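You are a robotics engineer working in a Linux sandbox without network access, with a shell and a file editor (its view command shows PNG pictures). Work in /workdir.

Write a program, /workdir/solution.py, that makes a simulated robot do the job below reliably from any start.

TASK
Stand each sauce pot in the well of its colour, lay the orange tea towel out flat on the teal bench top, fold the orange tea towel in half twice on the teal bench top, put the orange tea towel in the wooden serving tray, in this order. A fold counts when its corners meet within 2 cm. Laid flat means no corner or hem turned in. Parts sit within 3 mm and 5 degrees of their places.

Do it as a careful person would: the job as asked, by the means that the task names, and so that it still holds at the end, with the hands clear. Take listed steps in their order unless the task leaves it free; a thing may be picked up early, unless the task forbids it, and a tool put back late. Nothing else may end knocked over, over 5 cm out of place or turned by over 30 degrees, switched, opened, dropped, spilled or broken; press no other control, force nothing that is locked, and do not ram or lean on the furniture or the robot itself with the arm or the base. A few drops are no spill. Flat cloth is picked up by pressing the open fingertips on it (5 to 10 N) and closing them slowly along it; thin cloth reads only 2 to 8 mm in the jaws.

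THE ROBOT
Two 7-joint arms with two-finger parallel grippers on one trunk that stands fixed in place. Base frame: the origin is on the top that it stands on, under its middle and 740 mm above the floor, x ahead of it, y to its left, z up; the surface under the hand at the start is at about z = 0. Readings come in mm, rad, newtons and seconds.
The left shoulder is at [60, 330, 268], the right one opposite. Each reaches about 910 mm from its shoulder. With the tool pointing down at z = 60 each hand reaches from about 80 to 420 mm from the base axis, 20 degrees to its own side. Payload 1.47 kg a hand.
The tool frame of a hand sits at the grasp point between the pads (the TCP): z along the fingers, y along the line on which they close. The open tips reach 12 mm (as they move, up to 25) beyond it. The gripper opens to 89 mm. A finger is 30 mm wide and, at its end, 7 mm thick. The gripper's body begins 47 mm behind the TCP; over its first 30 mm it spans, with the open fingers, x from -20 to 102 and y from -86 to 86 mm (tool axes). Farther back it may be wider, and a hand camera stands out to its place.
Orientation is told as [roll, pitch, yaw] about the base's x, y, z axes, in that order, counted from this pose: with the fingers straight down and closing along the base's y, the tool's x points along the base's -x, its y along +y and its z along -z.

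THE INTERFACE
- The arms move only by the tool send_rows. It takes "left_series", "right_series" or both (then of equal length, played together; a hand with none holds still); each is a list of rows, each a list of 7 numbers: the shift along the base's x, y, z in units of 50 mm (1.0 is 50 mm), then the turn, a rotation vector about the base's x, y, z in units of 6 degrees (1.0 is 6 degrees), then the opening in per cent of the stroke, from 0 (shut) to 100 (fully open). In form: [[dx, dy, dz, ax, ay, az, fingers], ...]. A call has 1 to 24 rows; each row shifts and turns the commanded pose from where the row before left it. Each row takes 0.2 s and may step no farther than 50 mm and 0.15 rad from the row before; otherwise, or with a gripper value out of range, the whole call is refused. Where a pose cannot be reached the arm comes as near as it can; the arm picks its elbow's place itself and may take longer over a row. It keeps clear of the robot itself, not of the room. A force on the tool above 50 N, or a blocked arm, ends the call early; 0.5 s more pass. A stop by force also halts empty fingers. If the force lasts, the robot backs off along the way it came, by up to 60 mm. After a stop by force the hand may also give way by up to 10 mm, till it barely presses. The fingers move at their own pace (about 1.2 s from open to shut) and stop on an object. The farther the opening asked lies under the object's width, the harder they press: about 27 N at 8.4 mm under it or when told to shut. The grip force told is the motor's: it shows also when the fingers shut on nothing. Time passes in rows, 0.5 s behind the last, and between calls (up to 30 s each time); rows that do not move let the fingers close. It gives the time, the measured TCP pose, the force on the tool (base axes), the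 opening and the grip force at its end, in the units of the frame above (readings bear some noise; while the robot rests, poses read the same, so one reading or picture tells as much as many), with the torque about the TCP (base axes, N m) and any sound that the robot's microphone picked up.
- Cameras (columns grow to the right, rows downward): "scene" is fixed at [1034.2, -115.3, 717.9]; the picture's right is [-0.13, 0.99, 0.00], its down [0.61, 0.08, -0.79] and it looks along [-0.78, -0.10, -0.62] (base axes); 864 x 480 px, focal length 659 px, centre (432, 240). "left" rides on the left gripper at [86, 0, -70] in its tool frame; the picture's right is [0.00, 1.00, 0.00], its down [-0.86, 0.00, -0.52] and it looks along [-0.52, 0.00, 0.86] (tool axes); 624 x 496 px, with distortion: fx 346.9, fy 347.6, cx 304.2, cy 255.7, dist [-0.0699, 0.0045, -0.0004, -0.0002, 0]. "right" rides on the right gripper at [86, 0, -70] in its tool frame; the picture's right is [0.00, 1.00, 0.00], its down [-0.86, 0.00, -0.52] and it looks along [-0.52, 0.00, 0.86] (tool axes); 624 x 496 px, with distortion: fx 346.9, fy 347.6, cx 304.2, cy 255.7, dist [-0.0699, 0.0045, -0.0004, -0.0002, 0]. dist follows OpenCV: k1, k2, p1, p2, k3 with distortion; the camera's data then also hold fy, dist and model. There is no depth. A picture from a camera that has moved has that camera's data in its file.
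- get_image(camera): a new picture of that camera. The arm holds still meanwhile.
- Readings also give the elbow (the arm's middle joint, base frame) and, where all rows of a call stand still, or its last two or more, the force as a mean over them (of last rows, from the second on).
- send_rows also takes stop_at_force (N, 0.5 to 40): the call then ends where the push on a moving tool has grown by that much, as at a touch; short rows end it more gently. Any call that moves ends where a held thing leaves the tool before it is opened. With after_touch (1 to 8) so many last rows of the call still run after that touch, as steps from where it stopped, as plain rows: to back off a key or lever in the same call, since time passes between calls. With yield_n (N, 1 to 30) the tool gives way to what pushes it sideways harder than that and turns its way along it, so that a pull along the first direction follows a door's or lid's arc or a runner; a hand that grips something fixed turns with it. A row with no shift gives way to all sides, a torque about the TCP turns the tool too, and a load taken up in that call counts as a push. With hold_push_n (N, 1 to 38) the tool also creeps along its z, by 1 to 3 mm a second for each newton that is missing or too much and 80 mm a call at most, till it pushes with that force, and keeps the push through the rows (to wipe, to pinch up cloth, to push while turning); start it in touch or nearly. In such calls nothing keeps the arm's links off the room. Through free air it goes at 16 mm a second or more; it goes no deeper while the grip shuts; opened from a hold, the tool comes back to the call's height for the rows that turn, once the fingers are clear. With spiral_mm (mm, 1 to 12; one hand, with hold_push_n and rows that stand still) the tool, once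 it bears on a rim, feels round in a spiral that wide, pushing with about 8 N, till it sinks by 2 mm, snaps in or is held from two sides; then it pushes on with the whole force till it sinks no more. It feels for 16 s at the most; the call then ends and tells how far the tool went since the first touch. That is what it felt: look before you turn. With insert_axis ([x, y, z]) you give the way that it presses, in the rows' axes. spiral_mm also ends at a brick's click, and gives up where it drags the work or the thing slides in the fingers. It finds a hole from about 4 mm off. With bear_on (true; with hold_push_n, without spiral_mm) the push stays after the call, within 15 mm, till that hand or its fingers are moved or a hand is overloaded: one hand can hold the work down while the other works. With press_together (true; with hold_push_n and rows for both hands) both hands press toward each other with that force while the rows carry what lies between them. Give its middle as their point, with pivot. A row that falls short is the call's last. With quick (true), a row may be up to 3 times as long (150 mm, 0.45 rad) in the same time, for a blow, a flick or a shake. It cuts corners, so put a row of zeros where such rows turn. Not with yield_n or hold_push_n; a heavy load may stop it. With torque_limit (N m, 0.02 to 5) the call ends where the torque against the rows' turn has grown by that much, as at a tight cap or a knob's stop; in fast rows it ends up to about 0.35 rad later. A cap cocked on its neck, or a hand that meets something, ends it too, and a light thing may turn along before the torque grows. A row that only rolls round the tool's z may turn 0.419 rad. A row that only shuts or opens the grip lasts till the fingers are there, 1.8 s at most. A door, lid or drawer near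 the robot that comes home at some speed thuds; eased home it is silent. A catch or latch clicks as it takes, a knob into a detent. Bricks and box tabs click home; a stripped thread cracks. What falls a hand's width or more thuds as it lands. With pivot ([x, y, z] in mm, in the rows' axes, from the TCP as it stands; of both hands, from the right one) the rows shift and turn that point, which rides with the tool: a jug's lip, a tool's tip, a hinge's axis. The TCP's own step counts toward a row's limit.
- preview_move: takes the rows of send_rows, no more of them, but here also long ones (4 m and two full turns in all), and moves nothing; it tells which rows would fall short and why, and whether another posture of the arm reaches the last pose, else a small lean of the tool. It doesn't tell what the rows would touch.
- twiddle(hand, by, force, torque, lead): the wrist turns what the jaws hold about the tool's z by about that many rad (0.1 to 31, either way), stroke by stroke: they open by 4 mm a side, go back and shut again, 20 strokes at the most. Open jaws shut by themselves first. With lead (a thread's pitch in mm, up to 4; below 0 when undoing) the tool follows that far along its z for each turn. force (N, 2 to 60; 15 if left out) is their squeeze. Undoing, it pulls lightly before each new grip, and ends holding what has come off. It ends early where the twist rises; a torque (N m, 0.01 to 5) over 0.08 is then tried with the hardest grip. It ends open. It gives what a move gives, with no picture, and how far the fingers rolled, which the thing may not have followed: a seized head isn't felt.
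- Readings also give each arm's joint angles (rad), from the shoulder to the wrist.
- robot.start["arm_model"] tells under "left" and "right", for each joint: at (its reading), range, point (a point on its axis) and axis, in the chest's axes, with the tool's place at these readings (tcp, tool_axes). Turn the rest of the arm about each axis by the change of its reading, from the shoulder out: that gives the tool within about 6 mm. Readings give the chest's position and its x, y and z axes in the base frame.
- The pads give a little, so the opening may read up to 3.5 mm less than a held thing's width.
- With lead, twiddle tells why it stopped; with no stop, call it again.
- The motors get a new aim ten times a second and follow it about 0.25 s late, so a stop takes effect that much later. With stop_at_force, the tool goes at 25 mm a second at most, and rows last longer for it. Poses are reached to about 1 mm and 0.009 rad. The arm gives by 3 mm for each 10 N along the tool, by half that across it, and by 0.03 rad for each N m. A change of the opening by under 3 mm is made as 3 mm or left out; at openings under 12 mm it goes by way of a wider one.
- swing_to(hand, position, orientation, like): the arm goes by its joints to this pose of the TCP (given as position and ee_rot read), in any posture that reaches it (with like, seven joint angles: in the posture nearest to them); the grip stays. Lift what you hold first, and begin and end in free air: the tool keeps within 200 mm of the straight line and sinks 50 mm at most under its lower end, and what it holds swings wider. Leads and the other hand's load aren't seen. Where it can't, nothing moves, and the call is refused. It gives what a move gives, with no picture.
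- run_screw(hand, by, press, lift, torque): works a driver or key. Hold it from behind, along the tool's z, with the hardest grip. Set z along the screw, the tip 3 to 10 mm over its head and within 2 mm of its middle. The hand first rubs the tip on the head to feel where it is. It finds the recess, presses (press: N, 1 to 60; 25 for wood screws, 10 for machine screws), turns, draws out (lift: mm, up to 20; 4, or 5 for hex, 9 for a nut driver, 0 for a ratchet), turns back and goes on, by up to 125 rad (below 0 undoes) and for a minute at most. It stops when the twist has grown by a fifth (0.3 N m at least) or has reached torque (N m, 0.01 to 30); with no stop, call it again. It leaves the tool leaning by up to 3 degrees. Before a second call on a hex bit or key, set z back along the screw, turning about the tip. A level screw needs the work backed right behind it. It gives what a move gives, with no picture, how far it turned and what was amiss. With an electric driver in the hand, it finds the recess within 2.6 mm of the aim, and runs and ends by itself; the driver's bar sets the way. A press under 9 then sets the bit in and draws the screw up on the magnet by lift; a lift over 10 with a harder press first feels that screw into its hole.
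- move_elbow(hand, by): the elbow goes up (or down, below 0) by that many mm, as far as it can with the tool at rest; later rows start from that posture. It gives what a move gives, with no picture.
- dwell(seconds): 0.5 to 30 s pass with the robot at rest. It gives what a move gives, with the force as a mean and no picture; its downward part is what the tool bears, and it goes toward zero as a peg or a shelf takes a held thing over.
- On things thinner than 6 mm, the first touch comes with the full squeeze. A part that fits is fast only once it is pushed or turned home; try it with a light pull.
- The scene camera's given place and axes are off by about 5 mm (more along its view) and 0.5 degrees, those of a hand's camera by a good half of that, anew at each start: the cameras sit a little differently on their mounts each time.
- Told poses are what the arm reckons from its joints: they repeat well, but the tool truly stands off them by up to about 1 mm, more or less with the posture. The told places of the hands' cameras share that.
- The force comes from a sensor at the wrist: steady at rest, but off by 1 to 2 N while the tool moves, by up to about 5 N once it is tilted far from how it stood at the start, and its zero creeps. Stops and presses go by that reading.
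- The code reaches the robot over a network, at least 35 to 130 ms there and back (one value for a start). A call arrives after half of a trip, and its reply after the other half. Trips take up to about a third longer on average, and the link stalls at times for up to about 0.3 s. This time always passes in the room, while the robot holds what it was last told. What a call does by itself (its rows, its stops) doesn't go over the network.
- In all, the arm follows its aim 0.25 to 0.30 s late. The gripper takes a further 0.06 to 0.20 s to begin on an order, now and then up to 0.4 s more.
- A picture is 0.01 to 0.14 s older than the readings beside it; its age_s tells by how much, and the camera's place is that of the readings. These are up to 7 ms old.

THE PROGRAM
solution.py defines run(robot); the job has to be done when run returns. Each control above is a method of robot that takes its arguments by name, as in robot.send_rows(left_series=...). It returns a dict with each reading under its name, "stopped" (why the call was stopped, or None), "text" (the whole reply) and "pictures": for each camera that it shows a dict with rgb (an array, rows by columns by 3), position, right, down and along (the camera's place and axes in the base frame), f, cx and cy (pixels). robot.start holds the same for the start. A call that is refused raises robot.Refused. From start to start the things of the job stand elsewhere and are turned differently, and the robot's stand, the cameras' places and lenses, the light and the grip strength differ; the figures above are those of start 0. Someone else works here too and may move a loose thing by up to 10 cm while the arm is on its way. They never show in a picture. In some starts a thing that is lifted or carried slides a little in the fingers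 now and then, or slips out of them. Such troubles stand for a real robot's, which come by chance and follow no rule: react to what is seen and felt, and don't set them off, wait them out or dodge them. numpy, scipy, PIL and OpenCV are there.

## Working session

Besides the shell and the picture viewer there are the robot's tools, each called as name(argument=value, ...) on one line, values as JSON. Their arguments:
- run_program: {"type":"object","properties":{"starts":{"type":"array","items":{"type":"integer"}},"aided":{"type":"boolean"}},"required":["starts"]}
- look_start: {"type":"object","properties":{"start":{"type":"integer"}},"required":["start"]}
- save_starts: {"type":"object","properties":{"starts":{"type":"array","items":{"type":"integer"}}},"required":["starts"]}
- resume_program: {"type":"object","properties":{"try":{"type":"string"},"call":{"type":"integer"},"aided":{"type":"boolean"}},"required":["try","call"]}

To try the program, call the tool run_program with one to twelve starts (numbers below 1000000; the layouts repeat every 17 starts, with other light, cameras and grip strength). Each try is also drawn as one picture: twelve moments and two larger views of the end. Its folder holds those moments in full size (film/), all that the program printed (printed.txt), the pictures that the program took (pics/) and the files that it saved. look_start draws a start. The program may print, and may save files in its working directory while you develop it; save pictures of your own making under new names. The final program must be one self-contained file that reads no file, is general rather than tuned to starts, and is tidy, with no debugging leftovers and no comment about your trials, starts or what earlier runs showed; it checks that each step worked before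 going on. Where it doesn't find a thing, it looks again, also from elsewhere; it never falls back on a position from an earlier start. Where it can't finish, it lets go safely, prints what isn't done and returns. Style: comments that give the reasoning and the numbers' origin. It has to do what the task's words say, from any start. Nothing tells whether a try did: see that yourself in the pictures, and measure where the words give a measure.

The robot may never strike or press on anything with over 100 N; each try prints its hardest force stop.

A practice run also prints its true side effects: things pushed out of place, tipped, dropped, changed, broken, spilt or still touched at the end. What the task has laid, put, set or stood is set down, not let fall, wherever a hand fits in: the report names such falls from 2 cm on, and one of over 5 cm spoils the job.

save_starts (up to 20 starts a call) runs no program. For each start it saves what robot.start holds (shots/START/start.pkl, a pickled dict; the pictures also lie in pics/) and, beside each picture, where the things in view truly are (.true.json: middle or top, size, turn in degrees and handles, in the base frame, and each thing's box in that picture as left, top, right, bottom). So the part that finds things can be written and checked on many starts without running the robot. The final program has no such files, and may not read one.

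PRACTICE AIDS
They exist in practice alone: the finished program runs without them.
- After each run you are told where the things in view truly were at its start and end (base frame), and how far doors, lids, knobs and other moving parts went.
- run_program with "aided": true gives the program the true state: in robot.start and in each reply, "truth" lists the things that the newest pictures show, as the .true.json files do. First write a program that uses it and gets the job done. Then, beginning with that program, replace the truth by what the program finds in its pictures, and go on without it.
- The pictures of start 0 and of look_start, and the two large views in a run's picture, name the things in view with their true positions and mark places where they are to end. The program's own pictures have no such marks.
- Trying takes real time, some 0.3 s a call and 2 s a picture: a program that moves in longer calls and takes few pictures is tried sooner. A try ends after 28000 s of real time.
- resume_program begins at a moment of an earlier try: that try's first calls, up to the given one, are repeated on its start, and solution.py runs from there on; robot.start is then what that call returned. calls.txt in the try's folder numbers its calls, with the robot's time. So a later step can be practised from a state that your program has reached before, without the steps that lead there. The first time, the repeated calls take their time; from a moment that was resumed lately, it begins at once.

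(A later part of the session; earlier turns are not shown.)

```bash
cd /workdir; cat dev/p0_core.py dev/p2_room.py
```

```text
import itertools
from collections import namedtuple
from functools import cached_property

import cv2
import numpy as np
from scipy import ndimage, optimize, signal
from scipy.spatial.transform import Rotation

HANDS = ("left", "right")
UP = np.array([0.0, 0.0, 1.0])
TOOL_DOWN = np.diag([-1.0, 1.0, -1.0])   # tool axes at roll = pitch = yaw = 0
TEAL = np.array([0.345, 0.51, 0.51])     # the bench's colour in a neutral picture
STROKE = 89.0                            # mm between the fully open fingers


class GiveUp(Exception):
    """A step cannot be finished; the message says what is not done."""


# ----------------------------------------------------------------- geometry

def unit(v):
    return np.asarray(v, float) / max(np.linalg.norm(v), 1e-9)


def dist(a, b):
    return float(np.linalg.norm(np.subtract(a, b)))


def heading(v):
    return float(np.degrees(np.arctan2(v[1], v[0])))


def direction(degrees):
    return np.stack([np.cos(np.radians(degrees)), np.sin(np.radians(degrees))], axis=-1)


def left_of(v):
    return np.stack([-v[..., 1], v[..., 0]], axis=-1)


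def wrap(degrees):
    return (degrees + 180.0) % 360.0 - 180.0


def at(xy, z):
    """Points from their x, y (any further coordinate is dropped) and a height."""
    xy = np.asarray(xy, float)[..., :2]
    return np.concatenate([xy, np.broadcast_to(z, xy.shape[:-1])[..., None]], axis=-1)


def climb(score, start, span):
    """The best point of `score` within `span` of `start`, by ever finer grids."""
    square = np.array(list(itertools.product(range(-6, 7), repeat=2)), float)
    for step in (span / 6, span / 24, span / 96):
        places = start + step * square
        scores = score(places)
        start = places[scores.argmax()]
    return start, float(scores.max())


class Pose:
    """A tool pose: the TCP, the yaw and the lean, in degrees. The camera sits on the
    side opposite to direction(yaw) and looks that way. The lean tells how far the
    fingers point away from straight down: toward direction(yaw), and to its left."""

    def __init__(self, p, yaw, lean=(0.0, 0.0)):
        self.p, self.yaw, self.lean = np.array(p, float), float(yaw), np.array(lean, float)

    @classmethod
    def leaning(cls, p, yaw, level):
        """The same, with the lean given as a vector in the base's x and y."""
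        return cls(p, yaw, (np.dot(level, direction(yaw)), np.dot(level, direction(yaw + 90))))

    @classmethod
    def of(cls, p, axes):
        level = np.degrees(np.arccos(np.clip(-axes[2, 2], -1, 1))) * unit(axes[:2, 2])
        upright = (cls(p, 0.0, level).axes @ TOOL_DOWN).T @ axes
        return cls.leaning(p, heading(-upright[:2, 0]), level)

    @property
    def axes(self):
        tilt = Rotation.from_rotvec([self.lean[1], -self.lean[0], 0.0], degrees=True)
        return (Rotation.from_euler("z", self.yaw, degrees=True) * tilt).as_matrix() @ TOOL_DOWN

    def moved(self, shift):
        return Pose(self.p + shift, self.yaw, self.lean)

    def to(self, p):
        return Pose(p, self.yaw, self.lean)

    def toward(self, other, s):
        return Pose(self.p + s * (other.p - self.p), self.yaw + s * (other.yaw - self.yaw),
                    self.lean + s * (other.lean - self.lean))


class View:
    """One picture with its camera model."""

    def __init__(self, picture, mount=np.zeros(6)):
        self.picture = picture
        self.rgb = np.ascontiguousarray(picture["rgb"])
        told = np.array([picture[k] for k in ("right", "down", "along")], float).T
        # `mount` is how far the camera truly sits off its told place, in its own axes.
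        self.origin = np.array(picture["position"], float) + told @ mount[:3]
        self.axes = told @ Rotation.from_rotvec(mount[3:], degrees=True).as_matrix()
        self.K = np.array([[picture["f"], 0, picture["cx"]],
                           [0, picture.get("fy", picture["f"]), picture["cy"]], [0, 0, 1.0]])
        self.lens = np.array(picture.get("dist", np.zeros(5)), float)

    def project(self, points):
        """Pixels of base-frame points; far outside the picture for those not in front."""
        points = np.asarray(points, float)
        c = (points.reshape(-1, 3) - self.origin) @ self.axes
        x, y = (c[:, :2] / np.maximum(c[:, 2:], 1e-3)).T
        r2 = np.minimum(x * x + y * y, 3.0)   # the lens polynomial holds only in the picture
        k1, k2, p1, p2, k3 = self.lens[:5]
        radial = 1 + r2 * (k1 + r2 * (k2 + r2 * k3))
        u = x * radial + 2 * p1 * x * y + p2 * (r2 + 2 * x * x)
        v = y * radial + 2 * p2 * x * y + p1 * (r2 + 2 * y * y)
        pixels = np.c_[u, v] * self.K[[0, 1], [0, 1]] + self.K[:2, 2]
        pixels[c[:, 2] < 1] = -1e4
        return np.clip(pixels, -1e4, 1e4).reshape(points.shape[:-1] + (2,))

    def rays(self, pixels):
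        flat = cv2.undistortPoints(np.asarray(pixels, float).reshape(-1, 1, 2), self.K, self.lens)
        rays = np.c_[flat.reshape(-1, 2), np.ones(len(flat))] @ self.axes.T
        return rays / np.linalg.norm(rays, axis=1, keepdims=True)

    def on_level(self, pixels, z):
        """x, y where the pixels' rays meet the level plane at height z."""
        rays = self.rays(pixels)
        reach = (z - self.origin[2]) / np.minimum(rays[:, 2:], -1e-3)
        return (self.origin + rays * reach)[:, :2].reshape(np.shape(pixels))

    def sample(self, image, points):
        """The image's values at base-frame points; 0 outside the picture."""
        pixels = self.project(points).astype(np.float32)
        count = pixels.size // 2
        block = np.resize(pixels, (count // 1024 + 1, 1024, 2))   # remap limits a side's length
        values = cv2.remap(np.asarray(image, np.float32), block, None, cv2.INTER_LINEAR)
        return values.reshape(block.size // 2, -1)[:count].reshape(pixels.shape[:-1] + image.shape[2:])

    @cached_property
    def colour(self):
        """The picture, smoothed and scaled so that the bench has its usual teal:
        that takes out each camera's brightness and colour cast."""
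        rgb = cv2.GaussianBlur(self.rgb.astype(np.float32) / 255.0, (0, 0), 0.7)
        h, s, v = cv2.split(cv2.cvtColor(rgb, cv2.COLOR_RGB2HSV))
        bench = (h > 140) & (h < 220) & (s > 0.15) & (v > 0.25)
        if bench.mean() < 0.02:
            return rgb
        return rgb * (TEAL / np.median(rgb[bench], axis=0)).astype(np.float32)

    @cached_property
    def pale(self):
        """Blue over green: mango 0.4, towel 0.53, wood 0.72, the towel's stripes 0.87.
        Unlike the hue, that also holds where a bright picture's red is cut off."""
        return self.colour[..., 2] / np.maximum(self.colour[..., 1], 0.02)

    @cached_property
    def mask(self):
        """Pixels by material. Each limit lies between the hues of the balanced
        materials: chilli 5, towel 24, wood 33, mango 44, mint 109, bench 180."""
        h, s, v = cv2.split(cv2.cvtColor(self.colour, cv2.COLOR_RGB2HSV))
        dark = (s < 0.2) & (v < 0.36)
        return {"teal": (h > 150) & (h < 210) & (s > 0.14) & (v > 0.16),
                "red": ((h < 13) | (h > 345)) & (s > 0.42) & (v > 0.2),
                "yellow": (h > 38) & (h < 66) & (s > 0.46) & (v > 0.3),
                "green": (h > 90) & (h < 135) & (s > 0.28) & (v > 0.18),
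                "white": (s < 0.13) & (v > 0.48),
                "wood": (h > 27) & (h < 38) & (s > 0.33) & (s < 0.56) & (v > 0.2),
                "orange": (h > 13) & (v > 0.2) & ((h < 29) & (s > 0.5) | (h < 41) & (np.abs(self.pale - 0.55) < 0.08)),
                "cloth": (self.colour[..., 0] > self.colour[..., 1] - 0.04) & (v > 0.25) & ~dark,
                "dark": dark}


# ------------------------------------------------------------------- motion

def row(a, b, gap):
    """The row from one pose to another, in the interface's units."""
    turn = Rotation.from_matrix(b.axes @ a.axes.T).as_rotvec(degrees=True)
    return np.r_[(b.p - a.p) / 50.0, turn / 6.0, np.clip(100.0 * gap / STROKE, 0.0, 100.0)].round(6).tolist()


class Chain:
    """One arm's joints, from arm_model. The robot follows rows with the least turn of
    its joints, so that the elbow drifts aside; the same rule here foretells where to."""

    def __init__(self, model, chest):
        self.points, self.axes = chest + model["point"], np.array(model["axis"])
        self.zero, self.range = np.array(model["at"]), np.array(model["range"])
        self.tcp, self.tool = chest + model["tcp"], np.array(model["tool_axes"]).T

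    def state(self, joints):
        """A point on each joint's axis, these axes, the TCP and the tool's axes."""
        turn, shift, points, axes = np.eye(3), np.zeros(3), [], []
        for point, axis, angle in zip(self.points, self.axes, joints - self.zero):
            points.append(turn @ point + shift)
            axes.append(turn @ axis)
            step = cv2.Rodrigues(axis * angle)[0]
            turn, shift = turn @ step, shift + turn @ (point - step @ point)
        return np.array(points), np.array(axes), turn @ self.tcp + shift, turn @ self.tool

    def solve(self, joints, p, tool):
        """The nearest joints for a tool pose close by, and the way in which they can
        turn without moving the tool. 300 mm count as much as a radian."""
        for _ in range(2):
            points, axes, tcp, now = self.state(joints)
            rates = np.c_[np.cross(axes, tcp - points) / 300, axes].T
            error = np.r_[(p - tcp) / 300, cv2.Rodrigues(tool @ now.T)[0][:, 0]]
            joints = joints + rates.T @ np.linalg.solve(rates @ rates.T + 1e-4 * np.eye(6), error)
        return joints, np.linalg.svd(rates)[2][6]

    def follow(self, joints, poses):
        track = [joints]
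        for pose in poses:
            track.append(self.solve(track[-1], pose.p, pose.axes)[0])
        return np.array(track)

    def swivels(self, joints, stray):
        """Other postures with the same tool pose, as far as a swing by the joints takes
        the tool no more than `stray` mm off its place."""
        held = self.state(joints)[2:]
        for sign in (1, -1):
            there, free = self.solve(joints, *held)
            way = sign * free
            for _ in range(6):
                there, free = self.solve(there + 0.25 * way, *held)
                way = free * np.sign(free @ way)
                if dist(self.state((joints + there) / 2)[2], held[0]) > stray:
                    break
                yield there


class Arms:
    """Both arms: keeps the latest readings and turns way points into rows."""

    def __init__(self, robot):
        self.robot, self.now = robot, robot.start
        model = robot.start["arm_model"]
        chest = np.array(robot.start["chest position"], float)
        self.chain = {h: Chain(model[h], chest) for h in HANDS}
        self.shoulder = {h: self.chain[h].points[0] for h in HANDS}
        # The two arms count their joints about the upright in opposite senses.
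        self.sense = {h: np.sign(model[h]["axis"][0][2]) for h in HANDS}
        self.gap = {h: float(robot.start[h + "_opening"]) for h in HANDS}
        self.mount = {camera: np.zeros(6) for camera in HANDS + ("scene",)}

    def note(self, reply):
        self.now = {**self.now, **reply}
        return reply

    def bearing(self, hand, p):
        return heading(np.subtract(p[:2], self.shoulder[hand][:2]))

    def twist(self, hand, pose):
        """The wrist's turn from the middle of its range, where the camera is on the
        side away from the shoulder. The joint ends at 175 degrees either way."""
        return wrap(pose.yaw - self.bearing(hand, pose.p) - 180.0)

    def unwound(self, hand, pose):
        """The pose with its yaw counted from that middle: between two such yaws the wrist
        does not cross its stop."""
        return Pose(pose.p, self.bearing(hand, pose.p) + 180.0 + self.twist(hand, pose), pose.lean)

    def pose(self, hand):
        """The measured pose, its yaw counted on through the wrist joint's turn."""
        axes = Rotation.from_euler("xyz", self.now[hand + "_ee_rot"]).as_matrix() @ TOOL_DOWN
        pose = Pose.of(self.now[hand + "_position"], axes)
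        joint = -self.sense[hand] * np.degrees(self.joints(hand)[6])
        near = self.bearing(hand, pose.p) + 180.0 + joint
        pose.yaw = near + wrap(pose.yaw - near)
        return pose

    def joints(self, hand):
        return np.array(self.now[hand + "_joint angles"], float)

    def opening(self, hand):
        return float(self.now[hand + "_opening"])

    def force(self, hand):
        return np.array(self.now[hand + "_contact_force"], float)

    def wrench(self, hand):
        return np.array([self.now[hand + "_contact_force"], self.now[hand + "_torque"]], float)

    def rows(self, paths, step, row_turn=0.14):
        """Rows through the way points, the hands keeping in time with each other; the
        interface allows 50 mm and 0.15 rad a row."""
        paths = {h: [p] if isinstance(p, Pose) else list(p) for h, p in paths.items()}
        here = {h: self.pose(h) for h in paths}
        series = {h: [] for h in paths}
        for k in range(max(map(len, paths.values()), default=0)):
            there, count = {}, 1
            for h, path in paths.items():
                goal = there[h] = self.unwound(h, path[min(k, len(path) - 1)])
                turn = np.radians(np.hypot(goal.yaw - here[h].yaw, dist(goal.lean, here[h].lean)))
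                count = max(count, int(np.ceil(dist(goal.p, here[h].p) / step)),
                            int(np.ceil(turn / row_turn)))
            for h in paths:
                way = [here[h].toward(there[h], s) for s in np.linspace(0, 1, count + 1)]
                series[h] += [row(a, b, self.gap[h]) for a, b in zip(way, way[1:])]
            here = there
        return series

    def send(self, series, **options):
        """Plays rows, 24 to a call; returns why they were stopped, or None."""
        for k in range(0, max(map(len, series.values()), default=0), 24):
            part = {h + "_series": rows[k:k + 24] for h, rows in series.items()}
            stopped = self.note(self.robot.send_rows(**part, **options))["stopped"]
            if stopped:
                return stopped
        return None

    def move(self, paths, step=48.0, **options):
        return self.send(self.rows(paths, step), **options)

    def reaches(self, paths):
        """Asks the robot whether it could follow these way points from where it is."""
        series = self.rows(paths, step=400.0, row_turn=1.5)
        try:
            reply = self.robot.preview_move(**{h + "_series": r for h, r in series.items()})
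        except self.robot.Refused:
            return False
        return "short" not in reply["text"]

    def off(self, hand, goal):
        """How far the hand is from a pose, in mm; a degree counts as a millimetre."""
        here = self.pose(hand)
        turn = Rotation.from_matrix(goal.axes @ here.axes.T).magnitude()
        return dist(here.p, goal.p) + float(np.degrees(turn))

    def settle(self, hand, goal):
        """A move ends up to 1 mm off its aim; a short step takes most of that out."""
        for _ in range(2):
            if self.off(hand, goal) > 0.6:
                self.move({hand: goal})

    def grip(self, gaps):
        self.gap.update(gaps)
        return self.send({h: [row(self.pose(h), self.pose(h), gap)] for h, gap in gaps.items()})

    def look(self, camera):
        reply = self.note(self.robot.get_image(camera=camera))
        return View(reply["pictures"][camera], self.mount[camera])

    def swing(self, hand, pose, like=None):
        """Goes by the joints, by default to a plain posture: elbow up, wrist near its
        middle. Tells whether the robot did so."""
        if like is None:
            turn = self.sense[hand] * np.radians([self.bearing(hand, pose.p), -self.twist(hand, pose)])
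            like = [turn[0], -0.2, 0.0, 1.9, 0.0, 1.4, turn[1]]
        angles = Rotation.from_matrix(pose.axes @ TOOL_DOWN.T).as_euler("xyz")
        try:
            reply = self.robot.swing_to(hand=hand, position=pose.p.tolist(),
                                        orientation=angles.tolist(), like=[float(a) for a in like])
        except self.robot.Refused:
            return False
        return not self.note(reply)["stopped"]


# ------------------------------------------------- keeping clear of the room

# The fence stands about 205 mm behind the origin. Poses are chosen so that an upright
# elbow stays before the first x; no move is made that takes it past the second.
REAR_PLANNED, REAR_NEVER = -135.0, -180.0


def tip_length(gap):
    """How far the fingertips reach beyond the TCP. The fingers swing on 55 mm links:
    12 mm when open and at most 25, as the interface says."""
    return np.sqrt(55.0 ** 2 - (35.5 - (STROKE - gap) / 2) ** 2) - 30.0


def elbow_rear(x, sideways):
    """The rearmost x of the elbow's housing, which reaches 60 mm round the joint and
    120 mm along its axis; `sideways` is that axis' x."""
    return x - 60.0 - 60.0 * np.abs(sideways)


def hand_points(gap):
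    """Points on the outside of the hand, in its tool frame."""
    tip, half = tip_length(gap), gap / 2
    blocks = [((-15, 0, 15), (half, half + 8), (tip, tip - 20)),       # pads
              ((-15, 15), (half + 20,), (tip - 42,)),                  # finger roots
              ((-20, 20), (half + 42,), (-47, -77)),                   # knuckles
              ((70, 86, 102), (0, 20), (-47, -90)),                    # camera
              ((-38, 38), (0, 55), (-80, -150)),                       # body
              ((-70,), (20,), (-85, -130)),                            # box on its back
              ((-45, 45), (25,), (-200, -260)), ((0,), (50,), (-200, -260))]   # wrist
    points = np.array([p for block in blocks for p in itertools.product(*block)], float)
    return np.r_[points, points * [1, -1, 1]]


class Room(Arms):
    """The arms together with what is known of the bench and the things on it."""

    def __init__(self, robot):
        super().__init__(robot)
        self.bench, self.tray, self.heap = None, None, []
        self.pots = {}                                        # colour: (place, height of its foot)
        self.load = dict.fromkeys(HANDS, np.zeros((0, 3)))    # a held pot, in the tool frame

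    def posts(self, without=()):
        """Upright cylinders to keep off, as rows of x, y, radius, bottom, top."""
        posts = [(0, 0, 52, 0, 60), (20, 0, 40, 55, 112), (-70, 0, 40, 55, 112),
                 (-15, 0, 28, 0, 900)]                        # the mast between the arms
        for x, y, _ in self.shoulder.values():
            posts += [(x, y, 64, 0, 14), (x, y, 48, 0, 200), (x, y, 78, 190, 330)]
        posts += [(*place, POT_RADIUS, 0, foot + POT_HEIGHT)
                  for colour, (place, foot) in self.pots.items() if colour not in without]
        return np.array(posts + ([] if "towel" in without else self.heap), float)

    def room_at(self, points, without=()):
        """The least distance from the points to the posts and the tray."""
        posts, z = self.posts(without), points[:, 2:]
        aside = np.linalg.norm(points[:, None, :2] - posts[:, :2], axis=2) - posts[:, 2]
        room = np.max([aside, z - posts[:, 4], posts[:, 3] - z], axis=0).min()
        for shape, top in ((self.tray.footprint, RIM_Z), (self.tray.box, WALL_Z)) if self.tray else ():
            room = min(room, np.maximum(-depth_in(shape, points), z[:, 0] - top).min())
        return float(room)

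    def clearance(self, pose, gap, without=()):
        return self.room_at(pose.p + hand_points(gap) @ pose.axes.T, without)

    def wrist(self, hand, pose):
        """The wrist joint as seen from the shoulder. It lies 247 mm behind the TCP and
        76 mm to the side, in the upright plane of the arm (arm_model)."""
        along = pose.axes[:, 2]
        flange = pose.p - 247.0 * along - self.shoulder[hand]
        return flange + 76.0 * unit(np.cross(np.cross(UP, flange), along))

    def stretch(self, hand, pose):
        return float(np.linalg.norm(self.wrist(hand, pose)))

    def rear(self, hand, pose):
        """How far back the elbow reaches when it stands over the line from shoulder to
        wrist; the upper arm is 298 mm long and the forearm 351 mm (arm_model)."""
        wrist = self.wrist(hand, pose)
        span, level = np.linalg.norm(wrist), np.linalg.norm(wrist[:2])
        opened = np.arccos(np.clip((298.0 ** 2 + span ** 2 - 351.0 ** 2) / (2 * 298.0 * span), -1, 1))
        out = 298.0 * np.cos(np.arctan2(wrist[2], level) + opened)
        return elbow_rear(self.shoulder[hand][0] + out * wrist[0] / level, wrist[1] / level)

    def in_reach(self, hand, pose):
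        """The arm spans 134 to 648 mm. Folded up, or with its wrist over its own foot, it
        pushes its elbow back toward the fence. The robot keeps a wrist 180 mm from the
        other arm's shoulder."""
        wrist = self.wrist(hand, pose)
        return (160 < np.linalg.norm(wrist) < 628 and wrist[:2] @ direction(self.bearing(hand, pose.p)) > 60
                and abs(self.twist(hand, pose)) < 155 and self.rear(hand, pose) > REAR_PLANNED
                and dist((pose.p - 200 * pose.axes[:, 2])[:2], self.shoulder[other(hand)][:2]) > 190)

    def route(self, hand, start, goal, z=0.0, near=190.0):
        """Way points on an arc round the hand's own shoulder, at the height z or more:
        a straight line might pass too near the arm's foot."""
        ends = [np.array([dist(p.p[:2], self.shoulder[hand][:2]), self.bearing(hand, p.p),
                          self.twist(hand, p), max(p.p[2], z), *p.lean]) for p in (start, goal)]
        legs = max(1 if near < 200 else 2, int(np.ceil(abs(ends[1][1] - ends[0][1]) / 28.0)))
        way = []
        for k in range(legs + 1):
            radius, bearing, twist, height, *lean = ends[0] + (ends[1] - ends[0]) * k / legs
            radius = max(radius, near) if 0 < k < legs else radius
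            place = self.shoulder[hand][:2] + radius * direction(bearing)
            way.append(Pose(at(place, height), bearing + 180 + twist, lean))
        return way[0 if start.p[2] < z - 3 else 1:] + ([goal] if goal.p[2] < z else [])

    def along(self, hand, start, way):
        """Poses every 30 mm or 15 degrees along the way points."""
        poses = []
        for a, b in zip([start] + way, way):
            a, b = self.unwound(hand, a), self.unwound(hand, b)
            count = int(max(dist(a.p, b.p) / 30, abs(a.yaw - b.yaw) / 15)) + 2
            poses += [a.toward(b, s) for s in np.linspace(0, 1, count)[1:]]
        return poses

    def clear_route(self, hand, start, goal, gap, load, without=()):
        """The lowest route on which the hand, and the tool-frame points of its `load`,
        keep 12 mm off everything, or as much as they have at its ends; else None."""
        points = np.r_[hand_points(gap), load]

        def room(pose):
            return self.room_at(pose.p + points @ pose.axes.T, without)

        need = min(12.0, room(start) - 1, room(goal) - 1)
        back = min(REAR_PLANNED, self.rear(hand, start), self.rear(hand, goal)) - 12
        for z, near in itertools.product((0.0, 115.0, 150.0, 190.0, 260.0, 330.0), (190.0, 280.0, 380.0)):
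            way = self.route(hand, start, goal, z, near)
            if all(room(p) > need and self.rear(hand, p) > back for p in self.along(hand, start, way)):
                return way
        return None

    def foresee(self, hand, joints, poses):
        """For the arm following the poses from these joints: how far back its elbow
        reaches at each, and a cost that is under 1.5 where the elbow stays upright, off
        the fence and every joint off its stop."""
        chain = self.chain[hand]
        track = chain.follow(joints, poses)
        points, axes = (np.array(part) for part in zip(*(chain.state(q)[:2] for q in track)))
        rear = elbow_rear(points[:, 3, 0], axes[:, 3, 0])
        elbow, wrist = (points[:, k, :2] - points[0, 0, :2] for k in (3, 5))
        aside = (elbow * left_of(wrist)).sum(axis=1) / np.linalg.norm(wrist, axis=1)
        spare = np.minimum(track - chain.range[:, 0], chain.range[:, 1] - track).min(axis=1)
        cost = ((np.maximum(REAR_PLANNED - rear, 0) / 15) ** 2 + (aside / 100) ** 2
                + (track[:, 2] / 1.2) ** 2 + (np.maximum(0.15 - spare, 0) / 0.06) ** 2)
        return rear, float(cost.max())

    def prepare(self, hand, way):
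        """Where the hand is in free air, swivels the elbow to the posture from which the
        arm follows the way best. Returns the cost that is left."""
        here = self.pose(hand)
        poses = self.along(hand, here, way)
        body = here.p + np.r_[hand_points(self.gap[hand]), self.load[hand]] @ here.axes.T
        room = min(self.room_at(body), body[:, 2].min(), 50.0)
        for _ in range(3):
            cost = self.foresee(hand, self.joints(hand), poses)[1]
            if cost < 1.5 or room < 20:
                break
            options = [(self.foresee(hand, q, poses)[1], q) for q in self.chain[hand].swivels(self.joints(hand), room / 2)]
            least, like = min(options, key=lambda o: o[0], default=(cost, None))
            if least > cost - 0.6 or not self.swing(hand, here, like):
                break
            LOG("   swivel", hand, cost, least, self.off(hand, here))
            cost = least
        return cost

    def move(self, paths, step=48.0, **options):
        for hand, path in paths.items():
            poses = self.along(hand, self.pose(hand), [path] if isinstance(path, Pose) else list(path))
            rear = self.foresee(hand, self.joints(hand), poses)[0]
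            if rear.min() < min(REAR_NEVER, rear[0] - 3):
                LOG("   FENCE", hand, rear[0], rear.min(), poses[0].p, poses[-1].p)
                return "the elbow would meet the fence"
        return super().move(paths, step, **options)

    def travel(self, hand, goal, step=48.0, without=()):
        """Takes the hand to the goal if there is a way; tells whether it got there. A way
        that no one posture serves is taken leg by leg."""
        if self.off(hand, goal) < 2:
            return True
        way = self.clear_route(hand, self.pose(hand), goal, self.gap[hand], self.load[hand], without)
        if way is None:
            return False
        legs = [way] if self.prepare(hand, way) < 2.5 else [[pose] for pose in way]
        for leg in legs:
            if len(legs) > 1:
                self.prepare(hand, leg)
            if not self.reaches({hand: leg}) or self.move({hand: leg}, step):
                return False
        return self.off(hand, goal) < 8

    def rest_pose(self, hand):
        """High up on the hand's own side, out of the other hand's way and view."""
        bearing = 48.0 * np.sign(self.shoulder[hand][1])
        return Pose(at(self.shoulder[hand][:2] + 400 * direction(bearing), 380), bearing + 180)

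    def park(self, hand):
        goal = self.rest_pose(hand)
        if self.off(hand, goal) > 15 and not self.travel(hand, goal):
            here = self.pose(hand)
            self.move({hand: here.moved(-80 * here.axes[:, 2])})
            self.swing(hand, goal)

    def viewpoint(self, hand, target, distance, twist, lean=0.0):
        """A pose whose camera has the target at that distance, 18 degrees off the
        fingers' direction: in the upper part of the picture, clear of the fingers."""
        pose = Pose(np.zeros(3), self.bearing(hand, target) + 180 + twist, (lean, 0))
        sight = np.array([86.0, 0, -70]) + distance * np.array([-0.31, 0, 0.95])
        return pose.to(target - pose.axes @ sight)

    def look_at(self, hand, target, distance, twists=(0, 50, -50, 100, -100), leans=(0, 20, -20, -40)):
        """A picture of the target from the first viewpoint that the hand can take."""
        self.park(other(hand))
        self.gap[hand] = STROKE
        for lean, twist in itertools.product(leans, twists):
            pose = self.viewpoint(hand, target, distance, twist, lean)
            if (self.in_reach(hand, pose) and self.clearance(pose, self.gap[hand]) > 10
                    and self.travel(hand, pose)):
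                return self.look(hand)
        return None

    def nearer_hand(self, place):
        return min(HANDS, key=lambda h: dist(place[:2], self.shoulder[h][:2]))


def other(hand):
    return HANDS[1 - HANDS.index(hand)]
```

```bash
cd /workdir; sed -n 278,548p dev/p4_towel.py
```

```text
    def __init__(self, robot):
        super().__init__(robot)
        self.chance = np.random.default_rng(0)   # so that a repeated try differs a little
        self.trailed = False   # the towel lies as it was trailed, its best end toward the aid
        self.lays = []         # the directions in which it has been laid from a hem since then
        self.tidied = []       # the flaws worked on since it was last laid

    def tip_pose(self, hand, tip, gap=PINCH_GAP):
        """The hand over a tip, closing as nearly across it as may be; else None."""
        yaw = heading(tip.spot - tip.place)
        if hand == self.aid:
            yaw = self.yaw + np.clip(wrap(yaw + 180 - self.yaw), -50, 50)
        return next(filter(None, (self.either_way(hand, tip.spot, yaw + turn, gap)
                                  for turn in (0, 25, -25, 50, -50, 75, -75))), None)

    def best_end(self, seen, likely):
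        """Of the ends that the lead hand can pinch, the way to the one that sticks out most.
        One that shows a corner's stripes counts for more, as does one toward `likely`."""
        def merit(way):
            tip = seen.tip(way)
            if self.tip_pose(self.lead, tip) is None:
                return -np.inf
            corner = any(dist(hem.marks[0], tip.place) < 18 for hem in seen.hems)
            return (dist(tip.place, seen.middle) + 90 * corner + 30 * tip.plain + 60 * way @ likely
                    + self.chance.uniform(0, 25))

        return max(direction(np.arange(0.0, 360.0, 20.0)), key=merit)

    def take_end(self, hand, seen, way):
        """Pinches the towel across the end that lies farthest along `way`. The height of a
        heap is not known, so the hand looks again from close by, and feels for the cloth.
        If it catches nothing, it tries wider."""
        tip = seen.tip(way)
        low = self.tip_pose(hand, tip)
        self.gap[hand] = PINCH_GAP
        hovers = [low.moved(-height * low.axes[:, 2]) for height in (130, 100, 65)] if low else []
        seen = any(self.in_reach(hand, pose) and self.travel(hand, pose) for pose in hovers) and self.outline_now(hand)
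        if not seen:
            return False
        LOG("  end", hand, tip, seen.tip(way, tip.place))
        tip = seen.tip(way, tip.place)
        for gap in (PINCH_GAP, 72.0) if tip.plain or hand == self.lead else ():
            low, self.gap[hand] = self.tip_pose(hand, tip, gap), gap
            if low is None or not self.travel(hand, low.moved(65 * UP)):
                break
            self.move({hand: low.moved(30 * UP)}, 25.0)
            self.move({hand: low}, 6.0, stop_at_force=6.0)
            if self.close_on([hand], steps=[(0.0, 0.0, 0.0, int(gap / 10))]):
                return True
        return False

    def trail(self):
        """The lead hand lifts the towel clear, over the aid's end of the work area, and
        lays most of it out toward its own side."""
        hand, middle = self.lead, self.middle
        start, turned = middle - 240 * self.side, self.yaw - 60 * self.side[1]
        self.last_seen = start
        self.stand_off(self.aid)
        self.last_seen = middle + 60 * self.side
        via = (self.tips(hand)[:2] + start) / 2
        via[0] = max(via[0], middle[0])
        return (self.lift([hand], 60.0) and self.has_cloth(hand)
                and self.haul({hand: [(at(via, 400), turned), (at(start, 480), turned)]})
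                and self.haul({hand: [(at(middle + 195 * self.side, 165), self.yaw)]}, 35.0))

    def spread(self, way, reach, beyond):
        """Lifts the towel with both hands, draws it taut between them and drags it along `way`:
        1 is away from the robot, -1 toward it. The cloth hangs 220 mm, and its lower hem lands
        tucked under unless it is then dragged on for some 50 mm. The hands stop 42 mm up and
        about `reach` past the middle, with room to go `beyond`. Tells whether both still have it."""
        middle, forward = self.middle, way * AHEAD
        span = dist(*(self.tips(h)[:2] for h in HANDS))
        offset = {self.aid: -np.clip(span / 2, 155, 178)}
        offset[self.lead] = offset[self.aid] + np.clip(span - 20, 215, 330)

        def both(points):
            return {h: [(p + at(offset[h] * self.side, 0), self.yaw) for p in points] for h in HANDS}

        if not (self.lift(HANDS, 50.0, 25.0) and self.haul(both([at(middle, 300)]), 35.0)):
            return False
        # Opposite corners lie 488 mm apart, and each is held some 25 mm in.
        self.go({self.lead: [(at(middle + (offset[self.aid] + 448) * self.side, 300), self.yaw)]}, 10.0, stop_at_force=3.0)
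        offset[self.lead] = offset[self.aid] + (self.tips(self.lead) - self.tips(self.aid))[:2] @ self.side - 4
        LOG("  span", offset[self.lead] - offset[self.aid], way, [self.opening(h) for h in HANDS], self.now["time"])
        self.go(self.shifted([self.lead], (-35 * self.side, 300)))   # slack for the swivels
        self.last_seen, self.tidied = middle, []
        for late, short in sorted(itertools.product(range(-30, 91, 15), range(0, 91, 15)), key=lambda o: abs(o[0]) + 1.1 * o[1]):
            end = middle + (reach + late) * forward
            path = [at(end - (270 - short) * forward, z) for z in (275, 240)] + [at(end, 42)]
            last = at(end + beyond * forward, 5)
            poses = depth_in(self.bench, last) > 32 and self.tip_poses(both(path + [last]))
            if poses:
                for hand in HANDS:
                    self.prepare(hand, poses[hand])
                if self.reaches(self.tip_poses(both(path))):
                    LOG("  lay", late, short)
                    return self.haul(both(path[:1]), 35.0) and self.haul(both(path[1:]), 28.0)
        return False

    def drag(self, hands, way, run, gap):
        """Drags the cloth under the leading fingertips, which press with 4 N, as far of that
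        run as the hands can go; meanwhile they open to that gap."""
        def possible(run):
            ends = {h: self.pose(h).moved(at(run * way, 0)) for h in hands}
            return all(self.tips_allowed(h, p.p) and self.in_reach(h, p) and self.clearance(p, gap) > 5
                       and depth_in(self.bench, self.tips(h)[:2] + (run + gap / 2) * way) > 12 for h, p in ends.items())

        run = next(filter(possible, np.arange(run, 0.0, -5.0)), 0.0)
        LOG("  drag", run)
        self.rub(hands, 4.0, way, (0.3 * run, gap, 7.0, 4), (0.7 * run, gap, 7.0, int(run / 12) + 1))
        self.release(hands)

    def lay_by_hem(self, way, turn_over=False):
        """Lays the towel with the held hem leading. The strip between the fingers and the
        hem hangs in front, so the hands land going backward, which draws it out. They open
        with the front finger on the cloth, which undoes the pinch, and drag on till all is
        taut again. Dragged the other way, the towel lands on its other face, and the strip
        is stroked out."""
        way = -way if turn_over else way
        self.lays.append(way)
        forward = way * AHEAD
        if not (self.spread(way, 80, 30) if turn_over else self.spread(way, 40, 45)):
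            return
        lands = {h: self.pinch_pose(h, self.tips(h)[:2] + 45 * forward, self.yaw) for h in HANDS}
        if turn_over or not all(lands.values()):
            self.go(self.shifted(HANDS, (0.0, 7)), 14.0)
            self.release(HANDS, 45 * forward)
        elif not self.move({h: dipped(lands[h], at(self.tips(h)[:2] - 28 * forward, 8), 0.0, forward, 7.0) for h in HANDS}, 14.0):
            self.drag(HANDS, forward, 80.0, 50.0)

    @staticmethod
    def hem_spots(seen, hem):
        """Where to pinch near both ends of a long hem, or None if it is no whole hem. At its
        far end the cloth may taper, as where it is folded from corner to corner."""
        def point(along, inward):
            return hem.marks[-1] + (along - STRIPE_PITCH * (len(hem.marks) - 1), inward) @ hem.last

        far = [point(u, v) for u in np.arange(LONG - END_IN - 8, 275, -12) for v in (HEM_IN, 34, 28)]
        far = next((p for p in far if seen.depth(p) > 23), None)
        whole = len(hem.marks) >= 5 and seen.depth(point(350, 12)) > -8 and seen.depth(point(435, 0)) < 0
        return [hem.marks[0] + (END_IN, HEM_IN) @ hem.first, far] if whole and far is not None else None

    def hands_at(self, spots, gap=PINCH_GAP):
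        """Both hands over two spots, closing square to the line between them."""
        spots = sorted(spots, key=lambda p: -p @ self.side)
        return {h: self.pinch_pose(h, p, heading(spots[1] - spots[0]), gap) for h, p in zip((self.lead, self.aid), spots)}

    def long_hem(self, seen):
        """The hands' poses at the long hem that shows most of itself, and the direction of its
        lay. Of two flaps that overlap that is the upper one, which lifts off freely. The
        hem that trailed in the last lay is the one that lies best."""
        options = []
        for hem in seen.hems:
            spots = self.hem_spots(seen, hem)
            poses = spots and abs(unit(spots[1] - spots[0])[1]) > 0.35 and self.hands_at(spots)
            way = -int(np.sign(hem.first[1] @ AHEAD))
            LOG("  hem", hem.marks[0], len(hem.marks), hem.score, spots, way, poses and all(poses.values()))
            if poses and all(poses.values()):
                options.append((len(hem.marks) + hem.score - 3 * (self.lays[-1:] == [way]), poses, way))
        return max(options, key=lambda o: o[0])[1:] if options else None

    def by_opposite_corners(self):
        """Takes the trailing end too and lays the towel from both. Where that end lies too near
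        to be the opposite corner, the towel is put down; it is then a better one to start from."""
        seen = self.see_from(self.aid, self.middle - 100 * self.side, 380.0, self.yaw - 45 * self.side[1])
        length = dist(seen.tip(-self.side).place, self.tips(self.lead)[:2]) if seen else 0.0
        LOG("  length", length)
        if length < 300 or not self.take_end(self.aid, seen, -self.side):
            end = max((self.middle + s * self.side for s in range(140, 330, 20)),
                      key=lambda p: min(depth_in(self.bench, p), 70) + p @ self.side / 10)
            self.trailed = self.go({self.lead: [(at(end, 18), self.yaw)]}, 35.0)
        elif self.spread(-1, 70, 30) and self.haul(self.shifted(HANDS, (-25 * AHEAD, 8)), 20.0):
            self.release(HANDS)

    def drag_out(self, seen, a, b, lacking):
        """Drags the towel by the side of its frame from a anticlockwise to b. That draws out
        a pleat, and unrolls what is tucked under at the far side, which stays behind on the bench."""
        outward, long_side = -left_of(unit(b - a)), dist(a, b) > (LONG + SHORT) / 2
        lines = [(a + b) / 2 + s * unit(b - a) for s in ((-120, 120) if long_side else (0,))]
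        spots = [seen.points[seen.nearest(p)] - 22 * outward for p in lines]
        hand = self.lead if outward @ self.side > 0 else self.aid
        poses = self.hands_at(spots, 12.0) if long_side else {hand: self.either_way(hand, spots[0], heading(outward) + 90, 12.0)}
        runs = [run for run in np.arange(min(lacking + 50, 100), 19.0, -10.0)
                if self.room_at(at(np.linspace(a, b, 9) + run * outward, 5)) > 5]
        LOG("TIDY drag", long_side, outward, lacking, runs[:1], self.now["time"])
        if not (runs and all(poses.values()) and min(depth_in(self.bench, p + 45 * outward) for p in spots) > 0
                and self.come_down(poses, 12.0, seen)):
            return False
        self.drag(poses, outward, runs[0], 12.0)
        return True

    def stroke_corner(self, seen, k):
        """Strokes a corner that is turned over on top back out, and presses its kink flat."""
        before, corner, after = seen.frame[[k - 1, k, (k + 1) % 4]]
        outward = unit(unit(corner - before) + unit(corner - after))
        edge = seen.points[seen.nearest(corner)]
        reach = seen.cuts[k] + 18
        hand = self.lead if (corner - seen.middle) @ self.side > 0 else self.aid
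        pose = self.either_way(hand, edge - reach * outward, heading(outward) + 90, 12.0)
        LOG("TIDY corner", hand, edge, seen.cuts[k], self.now["time"])
        if not self.come_down({hand: pose}, 12.0, seen):
            return False
        self.go(self.shifted([hand], (0.0, seen.z + 4), (reach * outward, seen.z + 4)), 9.0)
        self.rub([hand], 5.0, outward, (6.0, 12.0, 0.0, 2))
        self.release([hand])
        return True

    def tidy(self, seen):
        """Works on a small flaw of a towel that lies open; tells whether there was one to try.
        Each remedy is tried once after a lay, a drag across the towel twice."""
        lacking = flaws(seen)
        if seen.share < 0.72 or lacking[1] > 70 or lacking[2:].max() > 45:
            return False
        sides = [(seen.frame[k], seen.frame[(k + 1) % 4]) for k in range(4)]
        remedies = []
        for flaw, pair in ((1, (0, 2)), (0, (1, 3))):
            # First by a true hem; of two, by the one that led the lay and has the pleat behind it.
            pair = sorted(pair, key=lambda k: (seen.hem_share(*sides[k], STRIPE_IN[1 - flaw]) < 0.5,
                                               -sum(self.lays[-1:]) * (sides[k][0] + sides[k][1])[0]))
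            remedies += [(self.drag_out, *sides[k], lacking[flaw]) for k in pair * (1 + flaw) if lacking[flaw]]
        for k in np.nonzero(lacking[2:])[0]:
            remedies += [(self.stroke_corner, k), (self.drag_out, *sides[2 if k < 2 else 0], lacking[2 + k])]
        tried = list(self.tidied)
        for remedy, *details in remedies:
            # A side or a corner is known again by the direction in which it lies.
            place = np.mean(details[:2], axis=0) if remedy == self.drag_out else seen.frame[details[0]]
            name = int(np.round(heading((place - seen.box[0]) / (SHORT, LONG)) / 45)) % 8
            if name in tried:
                tried.remove(name)
                continue
            self.tidied.append(name)
            if remedy(seen, *details):
                return True
        return False

    def flatten(self, seen):
        """One step toward a flat towel. Where lays from a hem lead nowhere, it starts afresh."""
        trailed, self.trailed = self.trailed, False
        if self.tidy(seen):
            return
        hem = len(self.lays) < (6 if seen.share > 0.8 else 3) and self.long_hem(seen)
        LOG("FLATTEN", "hem" if hem else "trailed" if trailed else "heap", self.now["time"])
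        if hem:
            # A corner that stroking did not mend is turned under; on the other face it is on top.
            lacking = flaws(seen)
            if self.pinch(hem[0], seen):
                self.lay_by_hem(hem[1], turn_over=lacking[:2].max() < 8 and lacking[2:].any())
            else:
                self.lays.append(hem[1])
        else:
            self.lays = []
            if self.take_end(self.lead, seen, self.best_end(seen, -self.side * trailed)) and self.trail():
                self.by_opposite_corners()


# ------------------------------------------------- folding and putting it away

# For taking an end of the strip. Its two layers hold a finger so far off the bench, by the
# roll at which both fingers share a push; the outer one comes down so far beside them.
EDGE_PUSH, EDGE_GAP, TWO_LAYERS, BESIDE = 18.0, 54.0, 1.5, 5.0

# The last crease is a springy loop 20 mm high. A hand that leans by 45 degrees gets one finger
# under it; at 57 its knuckle meets the bench. The hems then hang so far under the fingertips.
CREASE_LEAN, CREASE_GAP, HANG = 45.0, 32.0, 192.0

# The fingertips' run and height that lay it from there. The hems fan out, and the front one
# is tucked under unless they are first drawn along the bench, just touching, till all trail.
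TRAILING = ((-330, HANG + 23), (-310, HANG - 10), (-220, HANG - 18), (-160, 140), (-90, 85), (-40, 45), (0, 11))
```

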